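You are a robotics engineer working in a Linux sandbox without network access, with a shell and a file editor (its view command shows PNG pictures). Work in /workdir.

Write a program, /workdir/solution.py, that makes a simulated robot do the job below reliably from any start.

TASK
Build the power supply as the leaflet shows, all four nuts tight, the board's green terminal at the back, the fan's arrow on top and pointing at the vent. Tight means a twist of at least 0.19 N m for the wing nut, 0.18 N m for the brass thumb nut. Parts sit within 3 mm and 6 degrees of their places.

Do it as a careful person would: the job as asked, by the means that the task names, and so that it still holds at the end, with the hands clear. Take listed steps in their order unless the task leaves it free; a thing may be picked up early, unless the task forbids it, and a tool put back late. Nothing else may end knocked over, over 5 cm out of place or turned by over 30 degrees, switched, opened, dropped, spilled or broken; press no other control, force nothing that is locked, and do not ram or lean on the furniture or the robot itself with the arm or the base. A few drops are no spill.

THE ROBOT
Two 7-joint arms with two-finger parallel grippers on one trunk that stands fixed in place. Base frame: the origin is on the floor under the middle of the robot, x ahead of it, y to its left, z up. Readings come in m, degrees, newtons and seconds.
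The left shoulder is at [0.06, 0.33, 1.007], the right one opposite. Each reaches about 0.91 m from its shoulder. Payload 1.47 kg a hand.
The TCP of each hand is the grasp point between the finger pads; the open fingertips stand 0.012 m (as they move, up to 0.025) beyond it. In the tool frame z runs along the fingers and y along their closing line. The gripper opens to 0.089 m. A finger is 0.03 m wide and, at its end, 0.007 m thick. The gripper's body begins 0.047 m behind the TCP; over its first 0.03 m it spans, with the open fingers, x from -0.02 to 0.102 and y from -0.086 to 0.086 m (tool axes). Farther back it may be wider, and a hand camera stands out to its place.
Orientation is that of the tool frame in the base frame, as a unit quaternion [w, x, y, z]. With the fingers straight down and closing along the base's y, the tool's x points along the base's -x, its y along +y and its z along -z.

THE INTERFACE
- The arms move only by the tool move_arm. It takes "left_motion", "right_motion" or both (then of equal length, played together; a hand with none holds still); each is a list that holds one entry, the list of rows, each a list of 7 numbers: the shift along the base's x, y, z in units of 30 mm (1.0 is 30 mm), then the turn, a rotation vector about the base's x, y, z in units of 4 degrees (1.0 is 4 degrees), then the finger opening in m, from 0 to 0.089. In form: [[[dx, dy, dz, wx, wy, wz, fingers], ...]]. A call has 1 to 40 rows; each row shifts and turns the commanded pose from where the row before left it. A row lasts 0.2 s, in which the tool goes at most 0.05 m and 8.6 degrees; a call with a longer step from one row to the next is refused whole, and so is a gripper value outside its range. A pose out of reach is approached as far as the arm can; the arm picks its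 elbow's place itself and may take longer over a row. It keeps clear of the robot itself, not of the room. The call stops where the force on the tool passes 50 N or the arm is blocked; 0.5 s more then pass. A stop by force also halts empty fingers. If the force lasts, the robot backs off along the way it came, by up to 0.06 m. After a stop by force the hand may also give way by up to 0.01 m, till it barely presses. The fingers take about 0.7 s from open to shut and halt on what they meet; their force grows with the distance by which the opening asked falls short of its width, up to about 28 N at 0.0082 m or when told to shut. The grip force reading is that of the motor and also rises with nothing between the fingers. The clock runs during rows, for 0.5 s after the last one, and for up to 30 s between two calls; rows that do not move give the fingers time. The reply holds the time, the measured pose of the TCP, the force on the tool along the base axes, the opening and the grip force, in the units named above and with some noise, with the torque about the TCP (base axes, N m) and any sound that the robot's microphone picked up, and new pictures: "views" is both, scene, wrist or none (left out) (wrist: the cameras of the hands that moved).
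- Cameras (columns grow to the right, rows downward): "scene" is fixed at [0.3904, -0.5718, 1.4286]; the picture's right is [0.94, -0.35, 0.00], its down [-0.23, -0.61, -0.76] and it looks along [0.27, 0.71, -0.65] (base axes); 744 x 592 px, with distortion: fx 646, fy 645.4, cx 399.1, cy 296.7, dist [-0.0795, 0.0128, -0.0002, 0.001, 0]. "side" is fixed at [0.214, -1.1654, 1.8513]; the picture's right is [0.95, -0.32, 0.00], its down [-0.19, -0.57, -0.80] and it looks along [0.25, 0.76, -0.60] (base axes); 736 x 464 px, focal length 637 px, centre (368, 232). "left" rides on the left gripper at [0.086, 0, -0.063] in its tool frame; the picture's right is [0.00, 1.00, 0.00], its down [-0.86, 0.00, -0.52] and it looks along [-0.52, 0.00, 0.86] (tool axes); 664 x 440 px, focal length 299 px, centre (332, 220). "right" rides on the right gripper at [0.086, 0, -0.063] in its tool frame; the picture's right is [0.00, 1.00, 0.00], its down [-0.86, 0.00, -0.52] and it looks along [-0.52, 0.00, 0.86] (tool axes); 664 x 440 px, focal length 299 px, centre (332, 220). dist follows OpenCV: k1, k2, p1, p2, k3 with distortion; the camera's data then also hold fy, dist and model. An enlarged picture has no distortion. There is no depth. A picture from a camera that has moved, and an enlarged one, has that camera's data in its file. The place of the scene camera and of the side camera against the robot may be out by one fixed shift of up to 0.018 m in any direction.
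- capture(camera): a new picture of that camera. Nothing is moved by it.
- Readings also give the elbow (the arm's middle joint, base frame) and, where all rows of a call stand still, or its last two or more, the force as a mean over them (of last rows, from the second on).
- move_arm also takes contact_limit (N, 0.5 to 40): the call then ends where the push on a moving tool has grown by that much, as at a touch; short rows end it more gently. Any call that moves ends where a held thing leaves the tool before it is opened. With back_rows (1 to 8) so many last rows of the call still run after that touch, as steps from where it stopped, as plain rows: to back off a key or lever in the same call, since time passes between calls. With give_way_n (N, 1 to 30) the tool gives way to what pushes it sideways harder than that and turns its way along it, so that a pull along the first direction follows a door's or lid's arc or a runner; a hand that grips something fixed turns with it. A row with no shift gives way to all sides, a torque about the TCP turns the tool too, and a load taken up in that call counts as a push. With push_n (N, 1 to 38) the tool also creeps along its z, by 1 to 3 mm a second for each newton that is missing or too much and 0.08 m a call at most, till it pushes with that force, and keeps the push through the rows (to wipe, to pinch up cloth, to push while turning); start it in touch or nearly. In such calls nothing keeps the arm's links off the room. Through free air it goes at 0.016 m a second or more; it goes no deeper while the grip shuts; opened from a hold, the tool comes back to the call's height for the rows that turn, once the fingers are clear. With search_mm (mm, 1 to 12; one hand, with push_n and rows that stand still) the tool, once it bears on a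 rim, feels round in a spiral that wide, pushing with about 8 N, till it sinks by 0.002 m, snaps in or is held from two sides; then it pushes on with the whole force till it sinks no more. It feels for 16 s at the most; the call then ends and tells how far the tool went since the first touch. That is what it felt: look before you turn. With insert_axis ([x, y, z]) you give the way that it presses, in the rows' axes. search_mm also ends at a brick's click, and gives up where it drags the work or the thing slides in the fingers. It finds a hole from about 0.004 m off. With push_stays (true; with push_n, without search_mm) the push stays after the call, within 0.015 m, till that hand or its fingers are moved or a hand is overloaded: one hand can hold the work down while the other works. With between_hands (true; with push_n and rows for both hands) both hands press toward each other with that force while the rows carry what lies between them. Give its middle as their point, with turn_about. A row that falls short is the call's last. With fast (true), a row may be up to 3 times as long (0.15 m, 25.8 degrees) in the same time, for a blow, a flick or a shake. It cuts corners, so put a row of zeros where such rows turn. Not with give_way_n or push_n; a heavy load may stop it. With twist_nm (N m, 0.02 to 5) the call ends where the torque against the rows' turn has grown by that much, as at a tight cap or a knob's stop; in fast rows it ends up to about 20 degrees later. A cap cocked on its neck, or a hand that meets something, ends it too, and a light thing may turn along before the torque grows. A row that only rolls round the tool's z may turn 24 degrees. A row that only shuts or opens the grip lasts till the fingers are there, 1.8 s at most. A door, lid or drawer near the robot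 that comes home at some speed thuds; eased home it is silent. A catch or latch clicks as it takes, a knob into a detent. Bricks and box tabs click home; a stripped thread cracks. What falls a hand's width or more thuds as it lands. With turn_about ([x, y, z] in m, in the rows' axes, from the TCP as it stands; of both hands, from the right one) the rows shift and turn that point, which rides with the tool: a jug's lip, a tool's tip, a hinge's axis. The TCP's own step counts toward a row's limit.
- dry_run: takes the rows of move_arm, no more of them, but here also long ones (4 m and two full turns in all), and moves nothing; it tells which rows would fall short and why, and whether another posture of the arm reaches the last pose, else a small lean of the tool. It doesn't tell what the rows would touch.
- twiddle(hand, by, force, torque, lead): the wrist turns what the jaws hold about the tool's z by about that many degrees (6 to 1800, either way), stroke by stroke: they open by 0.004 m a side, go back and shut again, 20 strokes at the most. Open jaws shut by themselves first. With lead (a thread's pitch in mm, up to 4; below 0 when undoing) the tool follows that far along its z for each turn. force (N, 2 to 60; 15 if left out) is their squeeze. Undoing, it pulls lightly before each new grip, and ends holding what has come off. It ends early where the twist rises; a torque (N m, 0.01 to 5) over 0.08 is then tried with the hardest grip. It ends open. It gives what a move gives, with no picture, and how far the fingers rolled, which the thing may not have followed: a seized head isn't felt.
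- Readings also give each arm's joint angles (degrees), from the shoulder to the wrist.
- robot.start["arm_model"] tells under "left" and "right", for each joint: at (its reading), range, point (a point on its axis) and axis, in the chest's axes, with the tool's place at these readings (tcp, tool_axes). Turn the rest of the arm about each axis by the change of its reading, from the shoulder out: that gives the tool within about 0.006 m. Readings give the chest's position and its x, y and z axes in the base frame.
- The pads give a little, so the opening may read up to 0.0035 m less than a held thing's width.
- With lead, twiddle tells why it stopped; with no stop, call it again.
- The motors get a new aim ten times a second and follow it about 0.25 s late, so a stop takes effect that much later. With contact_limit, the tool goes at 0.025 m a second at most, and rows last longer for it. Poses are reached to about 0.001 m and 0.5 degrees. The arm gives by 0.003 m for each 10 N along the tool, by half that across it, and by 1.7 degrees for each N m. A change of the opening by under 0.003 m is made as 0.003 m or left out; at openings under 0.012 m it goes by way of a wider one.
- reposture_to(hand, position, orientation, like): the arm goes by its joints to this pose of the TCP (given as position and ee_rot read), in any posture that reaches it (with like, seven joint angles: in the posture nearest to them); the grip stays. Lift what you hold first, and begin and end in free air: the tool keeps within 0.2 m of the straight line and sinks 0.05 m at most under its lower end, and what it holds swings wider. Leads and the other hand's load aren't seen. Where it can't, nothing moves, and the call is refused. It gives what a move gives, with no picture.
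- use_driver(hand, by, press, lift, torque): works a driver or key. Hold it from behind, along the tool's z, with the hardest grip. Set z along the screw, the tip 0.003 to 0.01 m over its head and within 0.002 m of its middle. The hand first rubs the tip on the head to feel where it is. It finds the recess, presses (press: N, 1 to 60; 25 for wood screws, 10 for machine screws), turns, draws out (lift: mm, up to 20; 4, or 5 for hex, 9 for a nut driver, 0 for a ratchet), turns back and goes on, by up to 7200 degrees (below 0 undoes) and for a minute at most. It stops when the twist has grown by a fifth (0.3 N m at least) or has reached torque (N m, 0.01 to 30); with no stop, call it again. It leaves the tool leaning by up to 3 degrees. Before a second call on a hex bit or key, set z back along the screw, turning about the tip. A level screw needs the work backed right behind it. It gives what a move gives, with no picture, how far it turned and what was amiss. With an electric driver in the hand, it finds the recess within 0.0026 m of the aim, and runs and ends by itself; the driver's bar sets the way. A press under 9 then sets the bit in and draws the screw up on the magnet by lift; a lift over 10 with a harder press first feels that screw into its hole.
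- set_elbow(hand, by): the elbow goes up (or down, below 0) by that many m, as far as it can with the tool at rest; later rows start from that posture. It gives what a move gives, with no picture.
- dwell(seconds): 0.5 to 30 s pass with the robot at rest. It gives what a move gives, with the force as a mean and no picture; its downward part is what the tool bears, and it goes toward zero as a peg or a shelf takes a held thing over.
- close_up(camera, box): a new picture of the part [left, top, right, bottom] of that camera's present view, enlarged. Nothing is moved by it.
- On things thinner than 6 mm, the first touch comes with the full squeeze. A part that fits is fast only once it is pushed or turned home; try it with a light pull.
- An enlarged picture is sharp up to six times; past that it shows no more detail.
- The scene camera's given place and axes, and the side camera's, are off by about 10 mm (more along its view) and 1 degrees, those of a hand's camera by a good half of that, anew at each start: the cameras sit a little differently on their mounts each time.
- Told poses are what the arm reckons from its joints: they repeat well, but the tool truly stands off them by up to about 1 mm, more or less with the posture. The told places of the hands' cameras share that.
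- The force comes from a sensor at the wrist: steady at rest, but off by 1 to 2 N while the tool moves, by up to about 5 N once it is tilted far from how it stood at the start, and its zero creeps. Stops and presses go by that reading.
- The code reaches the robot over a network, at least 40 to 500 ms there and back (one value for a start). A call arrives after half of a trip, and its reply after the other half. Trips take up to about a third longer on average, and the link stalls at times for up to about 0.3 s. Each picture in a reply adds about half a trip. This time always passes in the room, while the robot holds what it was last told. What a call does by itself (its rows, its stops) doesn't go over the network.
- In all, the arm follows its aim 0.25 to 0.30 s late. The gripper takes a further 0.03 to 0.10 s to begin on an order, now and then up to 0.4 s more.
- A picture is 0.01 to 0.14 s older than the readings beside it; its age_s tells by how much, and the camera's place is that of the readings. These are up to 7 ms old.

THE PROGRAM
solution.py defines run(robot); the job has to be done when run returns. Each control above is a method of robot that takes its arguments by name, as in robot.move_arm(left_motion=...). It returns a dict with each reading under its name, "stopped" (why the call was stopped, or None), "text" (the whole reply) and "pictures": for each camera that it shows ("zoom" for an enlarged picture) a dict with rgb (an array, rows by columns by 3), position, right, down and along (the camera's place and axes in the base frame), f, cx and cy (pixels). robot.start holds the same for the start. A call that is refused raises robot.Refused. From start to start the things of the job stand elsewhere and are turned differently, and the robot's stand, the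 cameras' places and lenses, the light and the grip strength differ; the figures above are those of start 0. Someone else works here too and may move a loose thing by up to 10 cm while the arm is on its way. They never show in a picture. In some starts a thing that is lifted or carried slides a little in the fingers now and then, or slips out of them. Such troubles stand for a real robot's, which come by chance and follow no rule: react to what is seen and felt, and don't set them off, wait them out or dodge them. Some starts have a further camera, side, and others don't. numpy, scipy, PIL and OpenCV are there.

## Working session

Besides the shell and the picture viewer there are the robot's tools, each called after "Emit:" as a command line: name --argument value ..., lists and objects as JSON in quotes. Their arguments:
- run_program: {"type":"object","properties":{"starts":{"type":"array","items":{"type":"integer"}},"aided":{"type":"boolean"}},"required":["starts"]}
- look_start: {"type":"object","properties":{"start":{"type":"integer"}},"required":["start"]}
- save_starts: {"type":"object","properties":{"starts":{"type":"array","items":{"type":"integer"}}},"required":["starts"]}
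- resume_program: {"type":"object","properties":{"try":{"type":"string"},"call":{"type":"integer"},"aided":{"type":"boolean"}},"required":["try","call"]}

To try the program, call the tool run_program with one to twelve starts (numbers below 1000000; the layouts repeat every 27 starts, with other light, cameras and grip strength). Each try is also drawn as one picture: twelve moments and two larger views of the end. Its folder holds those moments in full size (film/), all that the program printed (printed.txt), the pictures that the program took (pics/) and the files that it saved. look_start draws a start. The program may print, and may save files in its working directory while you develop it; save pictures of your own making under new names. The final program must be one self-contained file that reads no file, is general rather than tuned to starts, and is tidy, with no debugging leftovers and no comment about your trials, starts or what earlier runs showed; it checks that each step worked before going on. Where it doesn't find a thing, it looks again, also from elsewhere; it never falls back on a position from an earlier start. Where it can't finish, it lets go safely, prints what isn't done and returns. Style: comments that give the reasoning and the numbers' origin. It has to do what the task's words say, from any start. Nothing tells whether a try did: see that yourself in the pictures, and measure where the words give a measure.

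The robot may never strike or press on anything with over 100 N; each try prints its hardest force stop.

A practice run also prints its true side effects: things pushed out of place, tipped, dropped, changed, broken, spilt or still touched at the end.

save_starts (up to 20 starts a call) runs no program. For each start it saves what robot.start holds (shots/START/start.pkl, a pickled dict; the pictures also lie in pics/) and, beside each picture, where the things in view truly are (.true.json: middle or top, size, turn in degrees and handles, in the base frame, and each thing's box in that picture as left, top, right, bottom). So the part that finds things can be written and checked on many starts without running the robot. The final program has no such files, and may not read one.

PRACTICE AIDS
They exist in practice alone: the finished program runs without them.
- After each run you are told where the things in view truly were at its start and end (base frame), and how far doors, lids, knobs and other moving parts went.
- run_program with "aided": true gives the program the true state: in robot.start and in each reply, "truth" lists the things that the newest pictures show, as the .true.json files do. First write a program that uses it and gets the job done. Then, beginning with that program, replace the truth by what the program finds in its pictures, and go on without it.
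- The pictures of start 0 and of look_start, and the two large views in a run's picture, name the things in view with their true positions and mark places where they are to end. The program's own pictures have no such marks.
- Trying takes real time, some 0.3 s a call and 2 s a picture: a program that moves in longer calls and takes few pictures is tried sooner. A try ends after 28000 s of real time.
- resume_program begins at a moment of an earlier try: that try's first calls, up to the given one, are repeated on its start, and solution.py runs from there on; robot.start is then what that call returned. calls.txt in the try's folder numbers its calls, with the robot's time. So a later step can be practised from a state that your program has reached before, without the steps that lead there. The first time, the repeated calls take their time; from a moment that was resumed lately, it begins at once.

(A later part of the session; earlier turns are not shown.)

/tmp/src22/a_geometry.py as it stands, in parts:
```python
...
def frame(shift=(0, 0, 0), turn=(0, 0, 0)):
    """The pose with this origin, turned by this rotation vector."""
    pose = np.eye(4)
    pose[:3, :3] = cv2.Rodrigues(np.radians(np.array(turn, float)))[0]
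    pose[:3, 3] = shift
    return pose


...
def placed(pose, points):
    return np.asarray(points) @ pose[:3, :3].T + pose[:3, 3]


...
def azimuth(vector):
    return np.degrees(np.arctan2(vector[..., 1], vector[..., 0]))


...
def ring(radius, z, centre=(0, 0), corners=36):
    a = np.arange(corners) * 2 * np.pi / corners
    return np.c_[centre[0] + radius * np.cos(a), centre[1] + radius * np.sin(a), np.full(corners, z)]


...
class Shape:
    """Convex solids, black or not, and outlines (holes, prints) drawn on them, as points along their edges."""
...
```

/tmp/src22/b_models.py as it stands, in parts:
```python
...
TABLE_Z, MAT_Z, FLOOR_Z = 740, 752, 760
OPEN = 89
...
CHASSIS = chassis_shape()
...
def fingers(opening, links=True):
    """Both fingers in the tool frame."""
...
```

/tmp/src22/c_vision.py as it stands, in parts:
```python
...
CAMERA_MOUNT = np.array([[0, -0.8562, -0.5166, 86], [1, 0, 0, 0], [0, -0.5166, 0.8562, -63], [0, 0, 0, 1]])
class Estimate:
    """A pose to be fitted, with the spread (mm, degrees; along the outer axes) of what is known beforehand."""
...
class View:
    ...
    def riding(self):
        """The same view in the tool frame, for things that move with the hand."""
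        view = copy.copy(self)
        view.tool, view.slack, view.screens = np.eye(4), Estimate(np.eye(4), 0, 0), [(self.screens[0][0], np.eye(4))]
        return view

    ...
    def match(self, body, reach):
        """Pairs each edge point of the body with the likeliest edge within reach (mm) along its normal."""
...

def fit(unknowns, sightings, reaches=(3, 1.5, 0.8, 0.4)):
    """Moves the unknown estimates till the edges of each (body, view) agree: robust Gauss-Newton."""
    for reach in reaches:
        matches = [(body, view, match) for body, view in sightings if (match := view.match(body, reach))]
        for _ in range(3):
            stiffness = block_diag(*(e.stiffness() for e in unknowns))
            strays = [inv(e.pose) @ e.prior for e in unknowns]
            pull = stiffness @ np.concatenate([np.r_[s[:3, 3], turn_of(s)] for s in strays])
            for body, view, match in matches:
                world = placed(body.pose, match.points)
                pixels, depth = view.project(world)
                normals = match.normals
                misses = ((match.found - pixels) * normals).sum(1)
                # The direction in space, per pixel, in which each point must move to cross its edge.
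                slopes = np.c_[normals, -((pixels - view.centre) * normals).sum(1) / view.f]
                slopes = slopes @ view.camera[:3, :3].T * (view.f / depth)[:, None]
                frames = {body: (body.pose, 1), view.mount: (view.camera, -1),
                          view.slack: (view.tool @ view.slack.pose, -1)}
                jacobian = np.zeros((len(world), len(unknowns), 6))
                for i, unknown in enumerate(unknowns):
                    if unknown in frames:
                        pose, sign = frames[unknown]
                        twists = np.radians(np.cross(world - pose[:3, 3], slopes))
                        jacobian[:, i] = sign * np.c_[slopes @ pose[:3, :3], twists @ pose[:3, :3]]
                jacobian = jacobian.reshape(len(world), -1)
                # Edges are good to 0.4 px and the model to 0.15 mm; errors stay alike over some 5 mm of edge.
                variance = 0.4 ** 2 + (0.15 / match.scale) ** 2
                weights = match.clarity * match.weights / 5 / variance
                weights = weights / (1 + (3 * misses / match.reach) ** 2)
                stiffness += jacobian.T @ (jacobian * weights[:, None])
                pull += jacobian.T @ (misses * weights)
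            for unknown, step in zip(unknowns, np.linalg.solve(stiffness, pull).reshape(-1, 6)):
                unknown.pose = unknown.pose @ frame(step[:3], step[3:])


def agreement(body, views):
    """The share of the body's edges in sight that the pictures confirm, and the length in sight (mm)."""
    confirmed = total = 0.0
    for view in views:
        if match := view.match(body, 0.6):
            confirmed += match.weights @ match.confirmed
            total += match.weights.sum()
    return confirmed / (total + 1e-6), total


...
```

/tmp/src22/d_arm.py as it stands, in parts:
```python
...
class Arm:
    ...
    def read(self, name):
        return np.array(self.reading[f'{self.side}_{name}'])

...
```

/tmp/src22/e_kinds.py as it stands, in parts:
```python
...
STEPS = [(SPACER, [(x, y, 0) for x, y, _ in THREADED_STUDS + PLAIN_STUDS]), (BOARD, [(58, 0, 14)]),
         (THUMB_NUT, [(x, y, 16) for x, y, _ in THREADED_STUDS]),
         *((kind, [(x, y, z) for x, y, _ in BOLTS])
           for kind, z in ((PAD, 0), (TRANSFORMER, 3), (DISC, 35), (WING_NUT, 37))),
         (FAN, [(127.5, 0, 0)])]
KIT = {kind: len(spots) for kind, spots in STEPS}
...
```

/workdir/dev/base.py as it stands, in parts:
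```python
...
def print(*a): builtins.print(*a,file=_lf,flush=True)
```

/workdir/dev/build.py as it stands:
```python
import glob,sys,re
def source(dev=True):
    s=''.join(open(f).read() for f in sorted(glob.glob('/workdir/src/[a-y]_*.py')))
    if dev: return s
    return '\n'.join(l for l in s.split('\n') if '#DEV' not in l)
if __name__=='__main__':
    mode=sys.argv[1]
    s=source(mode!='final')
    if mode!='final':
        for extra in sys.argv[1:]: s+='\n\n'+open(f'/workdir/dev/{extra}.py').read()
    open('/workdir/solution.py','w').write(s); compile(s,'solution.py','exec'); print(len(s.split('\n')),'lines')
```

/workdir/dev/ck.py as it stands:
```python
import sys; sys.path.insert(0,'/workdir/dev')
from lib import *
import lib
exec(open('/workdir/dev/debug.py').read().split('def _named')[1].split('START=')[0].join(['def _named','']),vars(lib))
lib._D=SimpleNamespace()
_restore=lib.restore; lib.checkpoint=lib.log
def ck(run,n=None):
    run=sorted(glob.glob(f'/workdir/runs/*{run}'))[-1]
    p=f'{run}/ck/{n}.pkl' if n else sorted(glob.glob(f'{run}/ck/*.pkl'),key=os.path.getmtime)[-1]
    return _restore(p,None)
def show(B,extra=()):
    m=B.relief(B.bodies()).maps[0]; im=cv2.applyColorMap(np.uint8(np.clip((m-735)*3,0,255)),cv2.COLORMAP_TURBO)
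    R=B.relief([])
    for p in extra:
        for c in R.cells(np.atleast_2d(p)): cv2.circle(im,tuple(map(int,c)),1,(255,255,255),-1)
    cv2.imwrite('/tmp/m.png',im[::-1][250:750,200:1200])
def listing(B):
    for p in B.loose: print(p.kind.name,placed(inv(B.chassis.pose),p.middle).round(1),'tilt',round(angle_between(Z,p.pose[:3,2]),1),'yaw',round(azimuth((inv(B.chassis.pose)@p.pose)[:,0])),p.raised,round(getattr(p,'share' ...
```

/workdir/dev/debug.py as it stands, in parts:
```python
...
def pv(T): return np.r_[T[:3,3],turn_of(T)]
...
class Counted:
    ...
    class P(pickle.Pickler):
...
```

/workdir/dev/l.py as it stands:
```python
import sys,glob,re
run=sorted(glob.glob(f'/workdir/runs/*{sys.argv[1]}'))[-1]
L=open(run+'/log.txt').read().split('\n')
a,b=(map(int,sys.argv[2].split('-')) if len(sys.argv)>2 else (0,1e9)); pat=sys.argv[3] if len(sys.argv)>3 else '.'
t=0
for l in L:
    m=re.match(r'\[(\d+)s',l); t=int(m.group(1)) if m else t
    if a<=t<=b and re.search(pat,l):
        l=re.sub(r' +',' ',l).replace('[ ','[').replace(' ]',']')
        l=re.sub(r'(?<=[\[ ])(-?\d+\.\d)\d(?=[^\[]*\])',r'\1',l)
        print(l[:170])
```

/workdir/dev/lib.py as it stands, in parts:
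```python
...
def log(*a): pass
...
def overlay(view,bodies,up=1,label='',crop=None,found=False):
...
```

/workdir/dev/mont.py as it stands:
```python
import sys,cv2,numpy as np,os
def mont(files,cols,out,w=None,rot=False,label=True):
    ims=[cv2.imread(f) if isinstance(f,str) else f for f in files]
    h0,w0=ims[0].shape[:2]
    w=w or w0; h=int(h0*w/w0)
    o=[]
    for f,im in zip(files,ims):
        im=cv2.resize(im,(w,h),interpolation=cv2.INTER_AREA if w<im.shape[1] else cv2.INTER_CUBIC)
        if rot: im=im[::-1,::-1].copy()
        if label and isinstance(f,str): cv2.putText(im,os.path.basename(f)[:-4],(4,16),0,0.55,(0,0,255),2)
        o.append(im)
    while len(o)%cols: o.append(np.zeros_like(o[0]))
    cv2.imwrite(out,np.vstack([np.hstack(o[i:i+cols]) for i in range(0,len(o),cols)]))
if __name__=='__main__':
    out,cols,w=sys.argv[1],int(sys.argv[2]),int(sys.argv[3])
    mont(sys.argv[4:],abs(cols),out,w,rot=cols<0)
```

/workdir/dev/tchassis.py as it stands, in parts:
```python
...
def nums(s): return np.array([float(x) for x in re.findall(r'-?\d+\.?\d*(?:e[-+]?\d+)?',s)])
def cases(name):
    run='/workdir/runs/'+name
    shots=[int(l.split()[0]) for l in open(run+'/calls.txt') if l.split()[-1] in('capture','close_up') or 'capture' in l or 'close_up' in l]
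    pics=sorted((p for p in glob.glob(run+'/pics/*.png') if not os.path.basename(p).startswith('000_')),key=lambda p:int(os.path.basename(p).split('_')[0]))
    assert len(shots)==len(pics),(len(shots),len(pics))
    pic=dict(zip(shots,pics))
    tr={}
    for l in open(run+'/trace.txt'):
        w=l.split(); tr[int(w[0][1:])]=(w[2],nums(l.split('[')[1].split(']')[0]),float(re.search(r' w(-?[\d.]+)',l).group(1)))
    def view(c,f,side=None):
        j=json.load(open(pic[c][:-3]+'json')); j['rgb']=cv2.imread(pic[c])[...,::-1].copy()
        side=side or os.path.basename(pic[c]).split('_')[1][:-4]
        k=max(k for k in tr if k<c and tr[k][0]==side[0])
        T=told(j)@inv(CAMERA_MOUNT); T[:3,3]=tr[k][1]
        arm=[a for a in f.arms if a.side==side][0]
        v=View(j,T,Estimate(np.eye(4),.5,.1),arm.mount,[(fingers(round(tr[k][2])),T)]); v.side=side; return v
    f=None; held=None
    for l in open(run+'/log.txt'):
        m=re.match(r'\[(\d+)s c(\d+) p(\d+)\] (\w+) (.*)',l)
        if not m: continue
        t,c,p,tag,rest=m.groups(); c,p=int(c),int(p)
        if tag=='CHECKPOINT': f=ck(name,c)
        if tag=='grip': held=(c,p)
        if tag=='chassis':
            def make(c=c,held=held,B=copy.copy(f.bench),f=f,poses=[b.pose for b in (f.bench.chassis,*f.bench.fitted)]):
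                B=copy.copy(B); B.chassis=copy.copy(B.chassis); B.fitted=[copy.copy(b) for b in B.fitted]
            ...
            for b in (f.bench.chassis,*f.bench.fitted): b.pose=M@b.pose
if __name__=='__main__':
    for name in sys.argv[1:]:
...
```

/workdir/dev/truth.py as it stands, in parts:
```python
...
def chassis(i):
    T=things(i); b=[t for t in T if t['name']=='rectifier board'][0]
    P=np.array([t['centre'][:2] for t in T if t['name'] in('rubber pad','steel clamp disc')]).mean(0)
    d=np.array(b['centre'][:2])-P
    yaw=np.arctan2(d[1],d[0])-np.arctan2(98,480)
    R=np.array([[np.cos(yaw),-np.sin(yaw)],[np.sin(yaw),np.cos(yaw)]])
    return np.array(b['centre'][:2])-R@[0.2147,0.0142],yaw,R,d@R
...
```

```bash
cd /workdir/dev; python - <<'E'
import re
s=open('tchassis.py').read()
s=s.replace("def cases(name):\n    run='/workdir/runs/'+name\n","def viewer(name):\n    run='/workdir/runs/'+name\n").replace("    f=None; held=None\n","    view.pic=pic\n    return view\ndef cases(name):\n    run='/workdir/runs/'+name; view=viewer(name)\n    f=None; held=None\n")
open('tchassis.py','w').write(s)
E
cat > tcal2.py <<'E'
from tchassis import *
name=sys.argv[1]
view=viewer(name); n=min(int(os.path.basename(p)[:-4]) for p in glob.glob(f'/workdir/runs/{name}/ck/*'))
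f=ck(name,n); hand=Estimate(np.eye(4),0,0,fingers(OPEN,links=False)); ch=f.bench.chassis
ims=[]
for arm,cs in zip(f.arms,((5,6),(10,11))):
    V=[view(c,f,arm.side) for c in cs]; own=[v.riding() for v in V]
    for o in own:o.screens=[]
    wides=[view(c,f) for c,p in view.pic.items() if c<n and arm.side in p]
    print(arm.side,pv(inv(CAMERA_MOUNT)@arm.mount.pose),agreement(hand,own),[round(agreement(ch,[v])[0],2) for v in wides])
    ims+=[overlay(V[0],[ch]),overlay(own[1],[hand])]
    for r in range(2):
        fit([arm.mount,*[v.slack for v in wides]],[(hand,o) for o in own]+[(ch,v) for v in wides],(4,2,1,.5))
        print(arm.side,pv(inv(CAMERA_MOUNT)@arm.mount.pose),agreement(hand,own),[round(agreement(ch,[v])[0],2) for v in wides])
    print(np.array([pv(v.slack.pose) for v in wides]))
cv2.imwrite('/tmp/m.png',np.vstack([np.hstack(ims[:2]),np.hstack(ims[2:])]))
E
python tcal2.py 022_start289; python l.py 022_start289 0-520 'cal|held|chassis|seated|examine True' | cut -c1-150
```

```text
right [-2.06 -9.77  3.38 -0.32 -0.08 -0.39] (np.float64(0.749146575050477), np.float64(321.62206954233216)) [np.float64(0.75), np.float64(0.68), np.float64(0.7), np.float64(0.84), np.float64(0.75)]
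right [-2.26 -9.72  3.4  -0.28  0.   -0.41] (np.float64(0.7466562538114224), np.float64(321.6961990219463)) [np.float64(0.8), np.float64(0.85), np.float64(0.79), np.float64(0.85), np.float64(0.85)]
right [-2.26 -9.72  3.4  -0.28  0.   -0.41] (np.float64(0.7464438870319554), np.float64(321.69537908335604)) [np.float64(0.8), np.float64(0.85), np.float64(0.79), np.float64(0.86), np.float64(0.85)]
[[ 0.83 -0.1   0.98  0.11 -0.11  0.04]
 [-0.68 -0.22  1.25  0.01  0.06  0.  ]
 [ 0.01 -0.52 -0.62  0.04 -0.01  0.01]
 [-0.1  -0.92 -0.2  -0.11  0.02 -0.02]
 [-0.51 -0.87  0.98 -0.04  0.03  0.01]]
left [-1.1  -5.92  1.    0.45  0.52  0.14] (np.float64(0.8740215680940104), np.float64(351.9182468944733)) [np.float64(0.4), np.float64(0.25), np.float64(0.35), np.float64(0.14), np.float64(0.27), np.float64(0.15), np.float64(0.19)]
left [-0.92 -6.43  1.28  0.13  0.39  0.07] (np.float64(0.8705430463565397), np.float64(355.58413578902025)) [np.float64(0.87), np.float64(0.69), np.float64(0.78), np.float64(0.85), np.float64(0.32), np.float64(0.37), np.float64(0.75)]
left [-0.59 -6.6   1.42  0.05  0.27  0.15] (np.float64(0.869747795573237), np.float64(355.74816879070147)) [np.float64(0.87), np.float64(0.69), np.float64(0.78), np.float64(0.85), np.float64(0.33), np.float64(0.77), np.float64(0.75)]
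[[-0.89  1.27  1.75 -0.24  0.42 -0.07]
 [ 0.2  -0.05 -0.76  0.01 -0.16 -0.09]
 [-0.98 -0.84  1.92  0.13 -0.13 -0.02]
 [-0.7   0.45  0.26  0.17 -0.08  0.13]
 [ 1.72  1.91 -0.72 -0.49  0.33 -0.12]
 [-0.05 -0.95  1.04  0.32 -0.2   0.11]
 [-0.32 -0.85  1.24  0.18 -0.18 -0.01]]
[14s c6 p0] cal right 0.81 0.84 [-2.0 -9.7 3.3 -0.3 -0.0 -0.3] [688.0 76.5 760.2 -0. -0.0 -84.6]
[22s c11 p0] cal left 0.87 0.86 [-1.1 -5.9 1. 0.4 0.5 0.1] [688.6 76.7 760.3 -0. -0.0 -84.6]
[32s c18 p2] examine True transformer 0.82 163.71 [-226.4 70.4 8.9] tilt 1.38 0 TRUE[-2.5 1.2 -1.3] t0 y21.0
[32s c19 p3] examine True transformer 0.81 171.98 [-359.4 65.2 8.5] tilt 0.64 0 TRUE[-2.9 1.2 -0.9] t0 y104.0
[32s c20 p4] examine True rubber pad 0.90 101.37 [-213.1 -128.4 4.7] tilt 0.11 11 TRUE[-1.8 1.2 -1.] t0 y-85.0
[32s c21 p5] examine True steel disc 0.86 122.38 [-213.3 -38.3 4.5] tilt 1.63 11 TRUE[-2.5 0.4 -0.9] t0 y-85.0
[32s c22 p6] examine True steel disc 0.80 112.39 [-313.2 -38.1 5.0] tilt 3.15 11 TRUE[-2.3 1. -1.4] t0 y-85.0
[32s c23 p7] examine True rubber pad 0.84 85.70 [-312.9 -128.0 4.6] tilt 0.31 11 TRUE[-2.7 0.7 -1.] t0 y-85.0
[32s c24 p8] examine True wing nut 0.71 55.61 [-110.9 -100.3 -0.8] tilt 89.78 0 TRUE[-1.3 1.2 -0.5] t90 y-81.0
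[32s c26 p10] examine True wing nut 0.63 49.77 [-52.0 -193.1 -0.9] tilt 89.97 0 TRUE[-0.5 1.6 -0.4] t90 y33.0
[53s c34 p15] examine True thumb nut 0.59 31.83 [-333.0 191.7 -8.3] tilt 88.09 0 TRUE[-371.3 -394.4 0.] t90 y-89.0
[75s c47 p24] examine True thumb nut 0.88 63.47 [142.4 -133.2 -0.7] tilt 0.74 0 TRUE[-2.4 5.6 -0.6] t0 y92.0
[75s c48 p25] examine True spacer 0.68 19.98 [24.1 -214.0 -13.3] tilt 90.05 0 TRUE[160.2 -127.6 12.] t0 y106.0
[93s c53 p27] examine True board 0.90 413.40 [218.1 16.9 23.8] tilt 1.20 12 TRUE[-2.1 2.8 -4.3] t0 y-85.0
[93s c55 p29] examine True spacer 0.96 51.23 [271.5 -235.7 -13.1] tilt 0.39 0 TRUE[-1.5 3.7 -0.2] t180 y159.0
[93s c56 p30] examine True spacer 0.96 48.57 [169.7 -64.2 -0.8] tilt 0.28 0 TRUE[-2.7 3.2 -0.5] t0 y106.0
[93s c57 p31] examine True spacer 0.95 53.79 [332.8 -100.5 -0.8] tilt 0.18 0 TRUE[-2.9 5. -0.6] t0 y20.0
[113s c64 p33] examine True fan 0.91 106.95 [318.1 39.5 22.2] tilt 1.55 0 TRUE[-0.9 0.2 -0.6] t0 y6.0
[113s c65 p34] examine True spacer 0.99 51.76 [375. -24.1 -0.9] tilt 0.09 0 TRUE[0.1 0.8 -0.4] t0 y4.0
[156s c84 p43] examine True spacer 0.88 36.05 [166.6 -67.5 -0.7] tilt 2.42 0 TRUE[0.9 0.5 -0.6] t0 y106.0
[173s c95 p46] examine True rubber pad 0.54 41.35 [143.8 -282.3 -18.5] tilt 0.74 0 TRUE[117.9 371. 22.2] t0 y-85.0
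[173s c98 p49] examine True spacer 0.99 47.42 [203.0 -146.7 -0.9] tilt 0.05 0 TRUE[0.3 0.2 -0.4] t0 y115.0
[173s c100 p51] examine True thumb nut 0.75 45.89 [136.6 -134.8 -1.0] tilt 0.30 0 TRUE[-0.3 -0. -0.3] t0 y92.0
[173s c102 p53] examine True spacer 0.60 20.70 [223.4 -248.6 -13.2] tilt 89.18 0 TRUE[15.9 -42.9 -0.1] t180 y159.0
[173s c103 p54] examine True spacer 0.99 53.19 [267.9 -236.8 -13.2] tilt 0.12 0 TRUE[-0. 0.2 -0.1] t180 y159.0
[173s c104 p55] examine True spacer 0.60 20.57 [223.4 -248.6 -13.2] tilt 89.15 0 TRUE[15.9 -42.9 -0.2] t180 y159.0
[200s c107 p57] examine True spacer 1.00 49.22 [202.8 -146.9 -0.9] tilt 0.07 0 TRUE[0.5 -0. -0.5] t0 y115.0
[218s c118 p59] held TRUE[-0.5 -0.5 -0.9] t0 y112.0
[218s c119 p59] chassis 0.62 [0.5 -0.0 0.6 0.0 -0.0 0.0]
[234s c130 p60] seated spacer 0.95 [0.2 0.4 -0.6] yaw -85.30 TRUE[0.6 0.1 -1.1] t0 y110.0
[241s c134 p61] examine True spacer 1.00 51.16 [326.9 -103.1 -1.6] tilt 0.09 0 TRUE[0.2 -0. -0.5] t0 y20.0
[257s c143 p63] held TRUE[-0.3 0.1 -0.6] t0 y106.0
[257s c144 p63] chassis 0.60 [0.3 -0.2 -0.9 -0.0 -0.0 0.1]
[270s c152 p64] seated spacer 0.79 [-0.0 0.1 -0.2] yaw -86.10 TRUE[0.2 0.5 -0.2] t0 y108.0
[281s c158 p65] examine True spacer 0.93 45.02 [266.3 -236.5 -13.3] tilt 0.83 0 TRUE[-0.9 0.3 -0.4] t180 y159.0
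[298s c167 p67] held TRUE[-0. 0.5 -2.5] t179 y-164.0
[298s c168 p67] chassis 0.77 [1.1 0.7 1.9 0.1 0. -0.2]
[308s c176 p68] held TRUE[-0.6 0.6 -2.9] t179 y-164.0
[308s c177 p68] chassis 0.83 [-0.5 0.5 0.7 0.0 0.1 0.0]
[320s c185 p68] seated spacer 0.72 [0.1 -0.1 -0.0] yaw -87.55 TRUE[-1.6 0.3 -2.8] t180 y-167.0
[330s c191 p69] examine True spacer 1.00 50.32 [372.8 -24.7 -2.5] tilt 0.14 0 TRUE[0.1 0.2 -0.6] t0 y4.0
[347s c201 p71] held TRUE[0.3 -0.6 -0.8] t0 y95.0
[347s c202 p71] chassis 0.75 [-1.3 -1.1 -1.4 -0.1 -0.0 0.1]
[360s c210 p71] seated spacer 0.91 [-0.1 0.0 -1.0] yaw -85.66 TRUE[0.2 0.4 -1.2] t0 y92.0
[366s c214 p72] examine True board 0.92 384.32 [215.5 14.9 20.5] tilt 0.08 12 TRUE[0. 0.5 -1.8] t0 y-85.0
[381s c223 p74] held TRUE[-0.2 -0.6 -1.9] t0 y-85.0
[381s c224 p74] chassis 0.80 [0.3 -0.0 -0.0 -0.1 0.0 -0.0]
[393s c233 p74] seated board 0.92 [-0.8 -0.4 -0.3] yaw -84.66 TRUE[-0.1 -0.5 -1.8] t0 y-85.0
[403s c239 p75] examine True thumb nut 0.78 48.02 [137.3 -134.6 -1.6] tilt 0.30 0 TRUE[-0.4 1. -0.6] t0 y92.0
[421s c250 p77] held TRUE[-0.6 1.5 -2.4] t1 y111.0
[421s c251 p77] chassis 0.38 [2.2 3.0 -0.3 0.1 -0.0 -1.0]
[435s c259 p78] examine True thumb nut 0.81 48.82 [137.7 -134.4 -0.7] tilt 0.79 0 TRUE[-0.6 1.5 -1.5] t0 y92.0
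[442s c263 p79] chassis 0.68 [1.8 1.9 1.1 0.0 -0.1 -0.3]
[442s c264 p80] seated thumb nut 0.12 [-0.0 0.0 6.3] yaw -83.32 TRUE[-176.9 -67. -26.3] t0 y92.0
[444s c266 p81] chassis 0.82 [0.3 -0.3 1.6 0.2 -0.0 0.2]
[444s c267 p81] seated thumb nut 0.07 [0.2 0.0 8.5] yaw -84.70 TRUE[-176.8 -66.8 -28.3] t0 y92.0
[447s c269 p82] chassis 0.79 [-0.2 0.6 0.1 -0.0 -0.0 -0.0]
[447s c270 p82] seated thumb nut 0.13 [0.2 -0.1 5.6] yaw -85.00 TRUE[-177.3 -67.1 -28.4] t0 y92.0
[449s c272 p83] examine True thumb nut 0.80 49.93 [136.0 -136.4 -4.6] tilt 0.24 0 TRUE[-0.4 1.3 -0.6] t0 y92.0
[466s c283 p85] held TRUE[-0.5 1.7 -1.3] t1 y96.0
[466s c284 p85] chassis 0.66 [0.6 1.6 -3.4 -0.0 0.1 -0.0]
[484s c298 p87] held TRUE[-0.1 1.8 -2.2] t1 y96.0
[484s c299 p87] chassis 0.65 [0.1 -0.0 -0.0 0.0 0. -0.]
[500s c311 p89] held TRUE[-1.2 1. -2.] t1 y96.0
[500s c312 p89] chassis 0.63 [-0.1 0.2 -0.0 -0.0 -0.0 -0.0]
[517s c325 p91] held TRUE[0.1 1.7 -1.8] t2 y96.0
[517s c326 p91] chassis 0.63 [-0.0 -0.1 -0. 0.0 0. -0.0]
```

View /tmp/m.png

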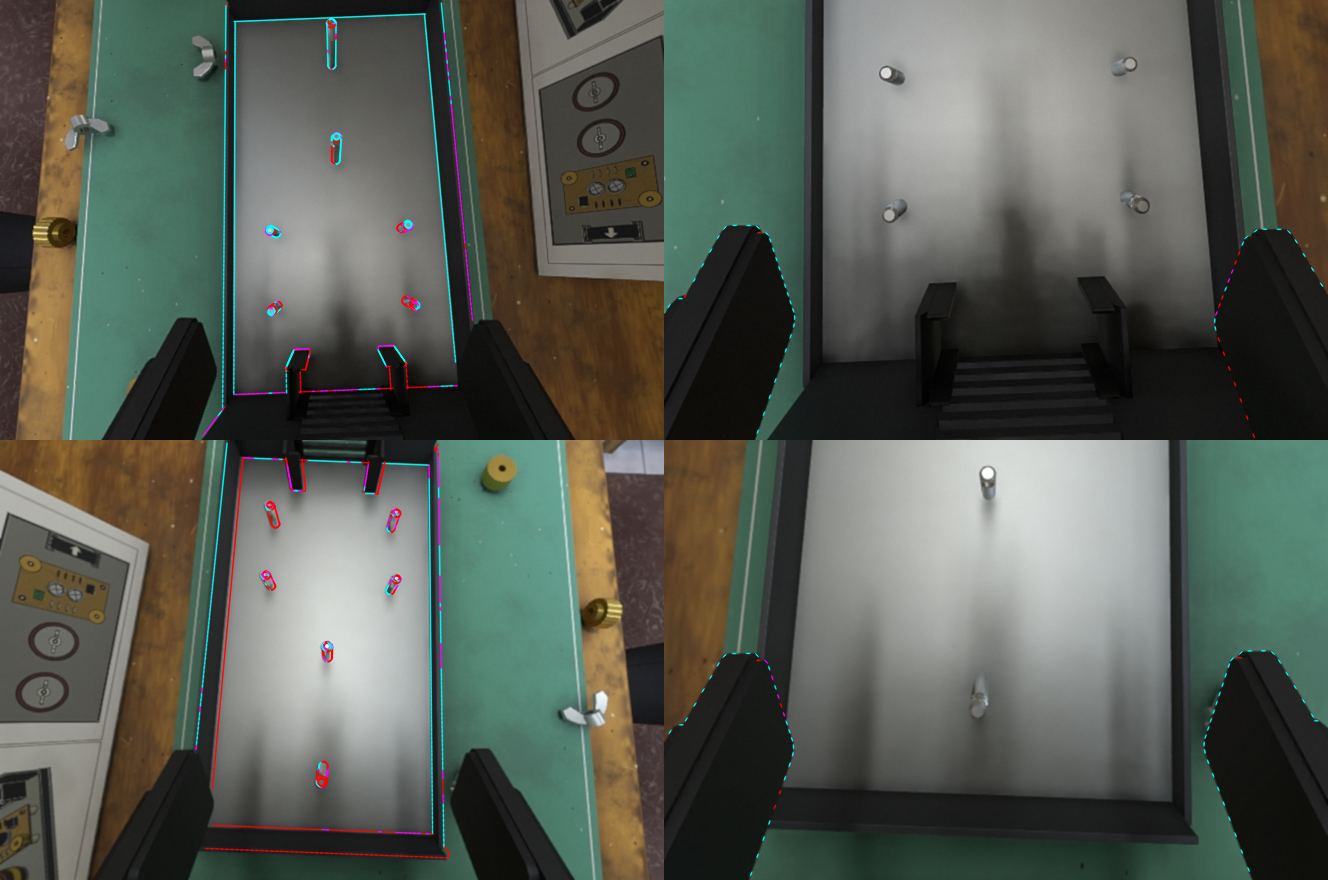

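```bash
cd /workdir/dev; cat > mkcases.py <<'E'
from tchassis import *
NAMES={'spacer':'nylon spacer','thumb nut':'brass thumb nut','wing nut':'wing nut','rubber pad':'rubber pad','steel disc':'steel clamp disc','transformer':'ring transformer','board':'rectifier board','fan':'fan'}
ORDER=[(k,s) for k,ss in STEPS for s in ss]
def true_near(e,kind,p):
    c=[np.array(t['centre'])*1000 for t in e['truth'] if NAMES[kind.name] in t['name'] and 'centre' in t]
    return min(c,key=lambda c:norm(c-p)) if c else None
def marks(name):
    "call -> (held error, true seat xy, step)"
    run='/workdir/runs/'+name; out={}; pend=[]; last=None; step=0
    for l in open(run+'/log.txt'):
        m=re.match(r'\[(\d+)s c(\d+) p(\d+)\] (\w+) (.*)',l)
        if not m: continue
        t,c,p,tag,rest=m.groups(); c,p=int(c),int(p)
        if tag=='held' and 'TRUE' in rest: pend.append((c+1,nums(rest)[:3]))
        if tag=='seated': last=p
        if tag=='CHECKPOINT' and 'survey' not in rest:
            e=pickle.load(open(f'{run}/dbg/{last:03d}.pkl','rb')); n,P=e['bodies'][0]; kind=[k for k in KIT if k.name==n][0]
            T=true_near(e,kind,P[:3,3])
            if T is not None and norm((T-P[:3,3])[:2])<8:
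                for i,(c,h) in enumerate(pend): out[c]=(h,T,len(pend)-1-i)
            pend=[]
    return out
if __name__=='__main__':
    allm={os.path.basename(r):marks(os.path.basename(r)) for r in sorted(glob.glob('/workdir/runs/02[12]_*'))}
    pickle.dump(allm,open('/tmp/marks.pkl','wb')); print({k:len(v) for k,v in allm.items()})
E
python mkcases.py
cat > tch3.py <<'E'
from mkcases import *
import lib
src=open('/workdir/src/c_vision.py').read()
s=src[src.index('def fit('):src.index('def agreement(')].replace("frames = {body: (body.pose, 1),","base=getattr(body,'base',body)\n                frames = {base: (base.pose, 1),").replace("weights = match.clarity *","weights = getattr(body,'w',1)*match.clarity *")
exec(s)
class Rider:
    def __init__(s,base,off,shape,w=1): s.base,s.off,s.shape,s.w=base,off,shape,w
    @property
    def pose(s): return s.base.pose@s.off
STUDS=Shape(CHASSIS.solids[:6],step=3)
def variants(B,V):
    known=B.chassis.pose; level=frame((*known[:2,3],FLOOR_Z),azimuth(known[:,0])*Z); out={}
    def riders(t,nominal,w=1):
        R=[]
        for b,(k,spot) in zip(B.fitted,ORDER):
            off=inv(known)@b.pose
            if nominal: off=frame((*(spot[:2] if nominal==2 else off[:2,3]),spot[2]),azimuth(off[:,0])*Z)
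            R.append(Rider(t,off,b.shape,w))
        return R
    def detail(t):
        a=np.array([agreement(r,V) for r in riders(t,1)]+[(0.4,30)]); return a[:,0]@a[:,1]/a[:,1].sum()
    for tag,sz,st in (('tight',.3,.04),('mid',.8,.12)):
        T=[Estimate(frame(sh)@level,(2,2,sz),(st,st,.3),CHASSIS) for sh in ((0,0,0),*ring(2,0,corners=4))]
        for t in T:
            fit([t],[(t,v) for v in V],(2,1.2,.7)); t.share=agreement(t,V)[0]
            twin=[o for o in T if hasattr(o,'detail') and norm(o.pose-t.pose)<.1]; t.detail=twin[0].detail if twin else detail(t)
        b=max(T,key=lambda t:t.share+.02*(t is T[0])); out[tag]=b.pose,b.share,b.detail
        b=max(T,key=lambda t:t.share+.02*(t is T[0])+.6*t.detail); out[tag+'+sel']=b.pose,b.share,b.detail
        for w in ((1,) if tag=='tight' else (1,4)):
            r=copy.copy(b); fit([r],[(x,v) for x in [r]+riders(r,1,w) for v in V],(1.2,.7)); out[f'{tag}+ref{w}']=r.pose,agreement(r,V)[0],0
    return out
if __name__=='__main__':
    allm=pickle.load(open('/tmp/marks.pkl','rb')); res=[]; half=int(sys.argv[1])
    for name in sorted(allm)[half::2]:
        n=0
        for k in cases(name):
            if k.c not in allm[name]: continue
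            h,T,back=allm[name][k.c]
            if back>2 and k.c%4: continue
            B,V,kind=k.make(); spot=ORDER[len(B.fitted)][1]
            res.append(dict(name=name,c=k.c,kind=kind.name,h=h,T=T,back=back,spot=spot,got=k.got,out=variants(B,V)))
        pickle.dump(res,open(f'/tmp/res{half}.pkl','wb'))
E
time (python tch3.py 0 & python tch3.py 1; wait)
```

```text
{'021_start245': 25, '021_start246': 32, '021_start247': 30, '021_start248': 26, '021_start249': 20, '021_start250': 30, '021_start253': 20, '021_start255': 19, '021_start256': 22, '021_start259': 20, '021_start263': 20, '021_start268': 18, '022_start268': 17, '022_start270': 26, '022_start271': 27, '022_start278': 19, '022_start279': 23, '022_start281': 23, '022_start285': 20, '022_start287': 24, '022_start289': 85, '022_start291': 25, '022_start293': 21, '022_start294': 18}Traceback (most recent call last):
  File "/workdir/dev/tch3.py", line 40, in <module>
    B,V,kind=k.make(); spot=ORDER[len(B.fitted)][1]
             ~~~~~~^^
  File "/workdir/dev/tchassis.py", line 35, in make
    V=[view(c,f)]; scr=B.screens(); kind=None
       ~~~~^^^^^
  File "/workdir/dev/tchassis.py", line 14, in view
    j=json.load(open(pic[c][:-3]+'json')); j['rgb']=cv2.imread(pic[c])[...,::-1].copy()
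                     ~~~^^^
KeyError: 626

real	4m19.719s
user	5m19.240s
sys	0m2.601s
```

```bash
cd /workdir/dev; cat > tch4.py <<'E'
from lib import *
R=sum((pickle.load(open(f'/tmp/res{i}.pkl','rb')) for i in (0,1)),[])
print(len(R),sorted({r['name'][-3:] for r in R}))
for sel,lab in ((lambda r:'289' not in r['name'] and r['back']==0,'last'),(lambda r:'289' not in r['name'] and r['back']>0,'earlier'),(lambda r:'289' in r['name'],'289')):
    S=[r for r in R if sel(r) and r['kind']!='fan']
    print(lab,len(S))
    for tag in R[0]['out']:
        E=np.array([r['h'][:2]-(r['T']-placed(r['out'][tag][0],r['spot']))[:2] for r in S]); n=norm(E,axis=1)
        print(f'  {tag:12} mean',E.mean(0),'median %.2f rms %.2f'%(np.median(n),np.sqrt((n.clip(0,3)**2).mean())),'>1.5:',(n>1.5).sum(),'>2:',(n>2).sum(),'share %.2f'%np.mean([r['out'][tag][1] for r in S]))
E
python tch4.py; grep -n "^62[3-8] " ../runs/*/calls.txt | grep -v "move_arm\|close_up\|capture\|repos\|dwell" | head; grep -l "c626 .*chassis" ../runs/02[12]*/log.txt
```

```text
255 ['245', '246', '247', '248', '250', '255', '259', '268', '270', '278', '281', '287', '291', '294']
last 210
  tight        mean [0.07 0.09] median 0.74 rms 0.93 >1.5: 15 >2: 5 share 0.85
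  tight+sel    mean [0.03 0.09] median 0.73 rms 0.87 >1.5: 11 >2: 1 share 0.85
  tight+ref1   mean [0.05 0.09] median 0.72 rms 0.88 >1.5: 12 >2: 1 share 0.84
  mid          mean [0.1  0.08] median 0.73 rms 0.96 >1.5: 18 >2: 5 share 0.86
  mid+sel      mean [0.06 0.08] median 0.72 rms 0.89 >1.5: 14 >2: 2 share 0.85
  mid+ref1     mean [0.08 0.08] median 0.73 rms 0.91 >1.5: 11 >2: 2 share 0.84
  mid+ref4     mean [0.08 0.06] median 0.76 rms 0.93 >1.5: 14 >2: 5 share 0.79
earlier 31
  tight        mean [ 0.52 -0.9 ] median 1.59 rms 1.95 >1.5: 18 >2: 13 share 0.75
  tight+sel    mean [ 0.01 -0.87] median 1.38 rms 1.71 >1.5: 13 >2: 8 share 0.73
  tight+ref1   mean [ 0.03 -0.87] median 1.12 rms 1.65 >1.5: 11 >2: 7 share 0.72
  mid          mean [ 0.77 -0.79] median 1.65 rms 2.08 >1.5: 17 >2: 14 share 0.76
  mid+sel      mean [-0.01 -1.06] median 1.21 rms 1.67 >1.5: 11 >2: 7 share 0.74
  mid+ref1     mean [-0.01 -0.95] median 1.08 rms 1.58 >1.5: 11 >2: 6 share 0.73
  mid+ref4     mean [-0.02 -0.87] median 1.10 rms 1.64 >1.5: 11 >2: 5 share 0.67
289 0
../runs/021_start249/log.txt
../runs/021_start259/log.txt
../runs/022_start281/log.txtTraceback (most recent call last):
  File "/workdir/dev/tch4.py", line 8, in <module>
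    E=np.array([r['h'][:2]-(r['T']-placed(r['out'][tag][0],r['spot']))[:2] for r in S]); n=norm(E,axis=1)
                                                                                           ~~~~^^^^^^^^^^
    return sqrt(add.reduce(s, axis=axis, keepdims=keepdims))
                ~~~~~~~~~~^^^^^^^^^^^^^^^^^^^^^^^^^^^^^^^^^
numpy.exceptions.AxisError: axis 1 is out of bounds for array of dimension 1
```

```bash
cd /workdir/dev; sed -n 615,630p ../runs/021_start249/calls.txt; grep -i "refus" ../runs/021_start249/log.txt ../runs/021_start249/printed.txt | head -3; grep -E "^c6(1[5-9]|2[0-9]) " ../runs/021_start249/trace.txt | cut -c1-40; tail -1 ../runs/021_start249/calls.txt; tail -1 ../runs/021_start249/trace.txt | cut -c1-40
```

```text
615 954.6 s move_arm
616 954.7 s close_up
617 958.7 s move_arm
618 960.6 s move_arm
619 962.8 s move_arm
620 964.4 s move_arm
621 965.7 s move_arm
622 967.1 s move_arm
623 972.3 s move_arm
624 972.4 s close_up
625 972.8 s capture
626 974.5 s move_arm
627 975.6 s move_arm
628 976.6 s move_arm
629 977.6 s move_arm
630 979.1 s move_arm
c615 953.2 l repo 0 [557.6  -7.8 950.2] 
c616 954.6 l move 4 [557.7  -7.6 819.4] 
c618 958.7 l move 2 [558.   -7.5 819.8] 
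c619 960.6 l move 4 [557.   -7.4 820. ] 
c620 962.8 l move 8 [557.8  -7.7 785.9] 
c621 964.4 l move 5 [557.7  -7.7 780.2] 
c622 965.7 l move 2 [557.6  -7.6 780.2] 
c623 967.1 l move 4 [557.6  -7.7 794.2] 
c624 972.3 l move 23 [653.6 382.2 842.9]
c627 974.5 l move 3 [653.8 382.1 843.2] 
c628 975.6 l move 3 [653.8 382.3 835.5] 
c629 976.6 l move 2 [654.1 381.4 835.7] 
888 1407.9 s reposture_to
c889 1407.9 l repo 0 [ 399.8  470.1 1030
```

```bash
cd /workdir/dev; python - <<'E'
s=open('tch3.py').read()
s=s.replace("            B,V,kind=k.make(); spot=ORDER[len(B.fitted)][1]\n","            try: B,V,kind=k.make()\n            except KeyError: break\n            spot=ORDER[len(B.fitted)][1]\n").replace("sorted(allm)[half::2]","(sorted(allm)[0::4],sorted(allm)[1::2],sorted(allm)[2::4])[half]")
open('tch3.py','w').write(s)
E
sed -i 's/for i in (0,1))/for i in (0,1,2))/' tch4.py; time (python tch3.py 0 & python tch3.py 2; wait); python tch4.py
```

```text
443 ['245', '246', '247', '248', '249', '250', '253', '255', '256', '259', '263', '268', '270', '271', '278', '279', '281', '285', '287', '289', '291', '293', '294']
last 334
  tight        mean [0.05 0.09] median 0.73 rms 0.89 >1.5: 18 >2: 5 share 0.85
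  tight+sel    mean [0.02 0.09] median 0.73 rms 0.85 >1.5: 14 >2: 1 share 0.85
  tight+ref1   mean [0.05 0.1 ] median 0.72 rms 0.87 >1.5: 15 >2: 1 share 0.84
  mid          mean [0.07 0.09] median 0.73 rms 0.91 >1.5: 22 >2: 5 share 0.86
  mid+sel      mean [0.05 0.09] median 0.72 rms 0.87 >1.5: 18 >2: 2 share 0.85
  mid+ref1     mean [0.08 0.1 ] median 0.73 rms 0.89 >1.5: 15 >2: 2 share 0.84
  mid+ref4     mean [0.09 0.08] median 0.75 rms 0.92 >1.5: 21 >2: 5 share 0.80
earlier 38
  tight        mean [2.22 0.23] median 1.54 rms 1.90 >1.5: 20 >2: 15 share 0.72
  tight+sel    mean [1.8  0.25] median 1.22 rms 1.71 >1.5: 15 >2: 10 share 0.70
  tight+ref1   mean [1.8  0.23] median 1.07 rms 1.65 >1.5: 13 >2: 9 share 0.69
  mid          mean [2.45 0.32] median 1.49 rms 2.01 >1.5: 19 >2: 16 share 0.73
  mid+sel      mean [1.76 0.09] median 1.11 rms 1.67 >1.5: 13 >2: 9 share 0.71
  mid+ref1     mean [1.75 0.16] median 1.01 rms 1.60 >1.5: 13 >2: 8 share 0.70
  mid+ref4     mean [1.77 0.23] median 1.08 rms 1.64 >1.5: 13 >2: 7 share 0.65
289 49
  tight        mean [0.42 0.31] median 1.48 rms 1.68 >1.5: 24 >2: 15 share 0.70
  tight+sel    mean [0.43 0.25] median 1.40 rms 1.62 >1.5: 22 >2: 12 share 0.69
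  tight+ref1   mean [0.39 0.1 ] median 1.25 rms 1.49 >1.5: 18 >2: 10 share 0.69
  mid          mean [0.46 0.28] median 1.37 rms 1.65 >1.5: 22 >2: 12 share 0.71
  mid+sel      mean [0.35 0.06] median 1.26 rms 1.57 >1.5: 17 >2: 11 share 0.71
  mid+ref1     mean [ 0.3  -0.05] median 1.27 rms 1.59 >1.5: 20 >2: 11 share 0.70
  mid+ref4     mean [0.27 0.01] median 1.26 rms 1.64 >1.5: 22 >2: 12 share 0.65
real	2m55.148s
user	4m45.170s
sys	0m4.524s
```

```bash
cd /workdir/dev; cat > tch5.py <<'E'
from lib import *
np.set_printoptions(precision=1)
R=sum((pickle.load(open(f'/tmp/res{i}.pkl','rb')) for i in (0,1,2)),[])
for r in R:
    e={t:r['h'][:2]-(r['T']-placed(r['out'][t][0],r['spot']))[:2] for t in r['out']}
    if r['kind']!='fan' and (norm(e['tight+sel'])>1.7 or ('289' in r['name'] and r['c']%3==0)):
        print(r['name'][-3:],r['c'],r['kind'][:6],r['back'],r['h'],*[f"| {e[t]} z{r['out'][t][0][2,3]-760:.1f} {r['out'][t][1]:.2f} {r['out'][t][2]:.2f}" for t in ('tight+sel','mid+sel','mid+ref1')])
E
python tch5.py | sed 's/  */ /g'
```

```text
279 549 transf 2 [-0.3 -0.3 -3.1] | [47. 26.3] z0.0 0.01 0.05 | [47.1 26.4] z0.2 0.01 0.06 | [46.8 26.4] z0.4 0.02 0.00
279 556 transf 1 [-0.2 -0.6 0.7] | [22.9 9.3] z-0.0 0.03 0.07 | [21.9 9.4] z0.8 0.04 0.07 | [21.8 9.2] z0.8 0.04 0.00
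289 144 spacer 0 [-0.3 0.1 -0.6] | [-0.5 -0.4] z0.1 0.60 0.36 | [-0.4 -0.3] z0.4 0.64 0.51 | [-0.4 -0.2] z0.5 0.65 0.00
289 168 spacer 1 [-0. 0.5 -2.5] | [ 1.1 -0.3] z2.0 0.77 0.65 | [ 1.5 -0. ] z2.5 0.83 0.65 | [1.7 0.1] z3.2 0.87 0.00
289 177 spacer 0 [-0.6 0.6 -2.9] | [1.1 0.4] z2.7 0.83 0.69 | [1.3 0.4] z2.9 0.87 0.66 | [1.3 0.4] z2.9 0.87 0.00
289 284 thumb 10 [-0.5 1.7 -1.3] | [2.5 0.2] z0.8 0.66 0.13 | [2.7 1.5] z3.3 0.73 0.40 | [2.7 1.6] z3.1 0.73 0.00
289 312 thumb 8 [-1.2 1. -2. ] | [ 2. -2.] z0.5 0.57 0.08 | [ 2.5 -2.5] z4.3 0.64 0.07 | [ 2.6 -2.3] z4.5 0.64 0.00
289 368 thumb 4 [-0.8 1.3 -0.9] | [ 2.1 -0.4] z0.6 0.70 0.17 | [2.2 0.2] z2.5 0.74 0.18 | [2.3 1. ] z3.4 0.74 0.00
289 429 thumb 2 [-0.1 1.8 -1.4] | [ 3.1 -0.2] z0.9 0.66 0.15 | [ 3.5 -1.7] z2.8 0.64 0.10 | [ 3.7 -1.7] z4.2 0.67 0.00
289 445 thumb 1 [-0.6 1.1 -1.4] | [ 2.4 -0.6] z0.8 0.66 0.16 | [ 2.5 -0.4] z1.5 0.73 0.14 | [ 2.5 -0.3] z1.7 0.73 0.00
289 461 thumb 0 [-0.7 1.4 -2. ] | [ 2.2 -0.2] z0.7 0.63 0.17 | [2.3 0.2] z2.0 0.72 0.15 | [2.4 0.9] z2.8 0.72 0.00
289 819 rubber 2 [-1.2 -1.2 -1.9] | [ 1.6 -1.5] z0.6 0.68 0.24 | [ 1.6 -1.5] z0.8 0.68 0.26 | [ 1.6 -1.9] z1.1 0.66 0.00
289 835 rubber 0 [-1.1 -0.8 -2.1] | [ 1.7 -1.2] z0.5 0.67 0.26 | [ 1.8 -1.1] z0.6 0.68 0.26 | [ 1.7 -1.5] z0.8 0.67 0.00
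289 876 rubber 4 [-1.2 -0.7 -2. ] | [1.2 0.6] z0.9 0.66 0.23 | [1.2 0.4] z0.9 0.67 0.24 | [ 1. -1.] z1.4 0.62 0.00
289 891 rubber 2 [-1.3 -0.5 -1.5] | [1.5 0.5] z0.9 0.66 0.24 | [1.4 0.2] z1.0 0.65 0.25 | [ 1.2 -1. ] z1.4 0.62 0.00
289 936 transf 0 [-1.5 -0.2 -2. ] | [-0.3 0.5] z2.5 0.88 0.38 | [-0.3 0.3] z2.8 0.89 0.42 | [-0.3 0.2] z2.9 0.89 0.00
289 960 transf 0 [-0.9 -0.2 -0.9] | [-0.9 0.2] z1.1 0.90 0.49 | [-0.9 0.2] z1.1 0.90 0.49 | [-0.9 0.1] z1.1 0.90 0.00
289 984 steel 29 [-1.5 0. -2.5] | [-0.9 1.6] z0.5 0.69 0.31 | [-1. 1.9] z0.8 0.72 0.28 | [-1. 1.4] z1.1 0.71 0.00
289 1260 steel 8 [-1.1 0.1 -3. ] | [-0.1 -0.8] z0.7 0.65 0.36 | [-0.2 -0.9] z0.8 0.63 0.35 | [-0.4 -0.7] z1.3 0.62 0.00
289 1284 steel 5 [-1. -0.4 -3.6] | [-0. 1.2] z0.8 0.72 0.29 | [-0.1 1.2] z1.1 0.72 0.29 | [-0.2 0.7] z1.4 0.72 0.00
289 1353 steel 0 [-1.5 -0.4 -2.3] | [-0.6 0.5] z2.7 0.79 0.47 | [-0.7 0.5] z3.3 0.82 0.59 | [-0.6 0.1] z3.2 0.80 0.00
289 1384 steel 14 [-1.3 0.2 -3. ] | [0.3 2.1] z0.6 0.62 0.31 | [-0.2 1.1] z1.7 0.64 0.56 | [-0.4 1.1] z1.9 0.63 0.00
289 1404 steel 12 [-1.7 -0.1 -3. ] | [-0.8 0.8] z2.5 0.71 0.58 | [-1.1 0.8] z1.8 0.63 0.54 | [-1.3 0.9] z2.1 0.63 0.00
289 1412 steel 11 [-1.5 -0. -3.5] | [-0.2 2. ] z0.7 0.63 0.30 | [-0.4 0.2] z1.4 0.59 0.46 | [-0.4 0.7] z1.4 0.58 0.00
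289 1432 steel 9 [-2.1 0.4 -3. ] | [-0.8 2.4] z0.6 0.63 0.31 | [-1.3 1.3] z1.6 0.63 0.51 | [-1.5 1.4] z1.9 0.64 0.00
289 1472 steel 8 [-1.5 0.2 -2.5] | [-0.2 2.3] z0.4 0.65 0.30 | [-0.5 1.7] z1.6 0.65 0.51 | [-0.7 1.5] z1.9 0.62 0.00
289 1525 steel 2 [-1.4 -0.4 -3.6] | [-0.1 1.7] z0.6 0.62 0.31 | [-0.6 0.7] z1.8 0.64 0.54 | [-0.8 0.7] z1.9 0.63 0.00
289 1567 steel 1 [ 0.3 -0.2 -0.8] | [ 1.6 -0.7] z0.6 0.57 0.46 | [1.1 0.1] z1.6 0.67 0.53 | [1. 0.4] z1.8 0.66 0.00
289 1575 steel 0 [-0.6 -0.3 -1.4] | [0.4 0.4] z2.5 0.79 0.58 | [0.3 0.5] z2.6 0.79 0.59 | [0.3 0.6] z2.9 0.80 0.00
289 1625 wing n 0 [-1.2 -1.1 -0.3] | [ 1.4 -2.5] z2.2 0.72 0.28 | [ 1.4 -2.4] z2.6 0.75 0.29 | [ 1.4 -2.2] z2.6 0.74 0.00
248 533 transf 0 [-0.3 1.1 0.1] | [-1.1 1.6] z1.1 0.93 0.79 | [-1. 1.6] z1.0 0.93 0.80 | [-0.9 1.5] z0.9 0.92 0.00
250 720 steel 7 [-0.2 0.5 -0.5] | [-1.5 0.8] z1.0 0.67 0.48 | [-1.3 0.5] z1.1 0.67 0.58 | [-0.9 0.3] z1.1 0.57 0.00
250 771 steel 1 [-0.4 0.6 -1.4] | [0.9 1.8] z1.2 0.70 0.35 | [0.9 1.7] z1.4 0.71 0.37 | [1. 1.6] z1.9 0.69 0.00
281 211 spacer 0 [-1.2 2.8 -1.2] | [-0. 1.8] z1.3 0.58 0.61 | [0.1 1.7] z1.6 0.60 0.58 | [0.1 1.8] z1.8 0.62 0.00
281 494 rubber 1 [-0.5 -0.1 -0.4] | [ 0.4 -2.6] z1.2 0.80 0.15 | [ 0.4 -2.6] z1.3 0.81 0.15 | [ 0.5 -2.3] z1.2 0.81 0.00
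287 228 thumb 5 [0.8 0.3 1.6] | [ -6.6 -14.7] z0.1 0.66 0.59 | [ -6.5 -14.7] z0.1 0.66 0.62 | [ -6.5 -15. ] z-0.3 0.64 0.00
287 270 thumb 2 [0.9 0.8 2. ] | [ -4.7 -14.2] z0.4 0.64 0.52 | [ -2.4 -13.7] z1.1 0.75 0.43 | [ -2.4 -13.6] z1.1 0.75 0.00
287 285 thumb 1 [0.6 1. 1.8] | [-0.9 -9.9] z-0.5 0.39 0.19 | [ -3. -10.2] z-1.1 0.33 0.29 | [ -2.9 -10.2] z-1.6 0.34 0.00
287 301 thumb 0 [0.7 0.7 2.4] | [-1.5 -2.2] z0.2 0.66 0.41 | [-1.5 -2.2] z0.4 0.66 0.40 | [-1.6 -1.9] z0.2 0.64 0.00
291 831 wing n 2 [ 0.3 -0.7 0.9] | [1.8 1.8] z0.2 0.70 0.32 | [-0.2 -0.2] z0.0 0.68 0.55 | [-0.3 -0.3] z-0.4 0.65 0.00
247 299 thumb 2 [1.3 0.1 2.5] | [ 5.6 -1.5] z0.1 0.71 0.31 | [ 5.6 -1.3] z0.7 0.72 0.40 | [ 5.6 -1.1] z0.9 0.72 0.00
247 315 thumb 1 [ 0.1 -0. 0.4] | [ 2.1 -1.8] z0.3 0.69 0.49 | [ 2.5 -1.7] z0.2 0.60 0.62 | [ 2.1 -1.5] z0.8 0.70 0.00
293 209 thumb 0 [0.9 0.9 1.1] | [1.2 1.4] z0.3 0.75 0.70 | [1.2 1.3] z0.2 0.76 0.72 | [1.2 1.4] z-0.1 0.73 0.00
```

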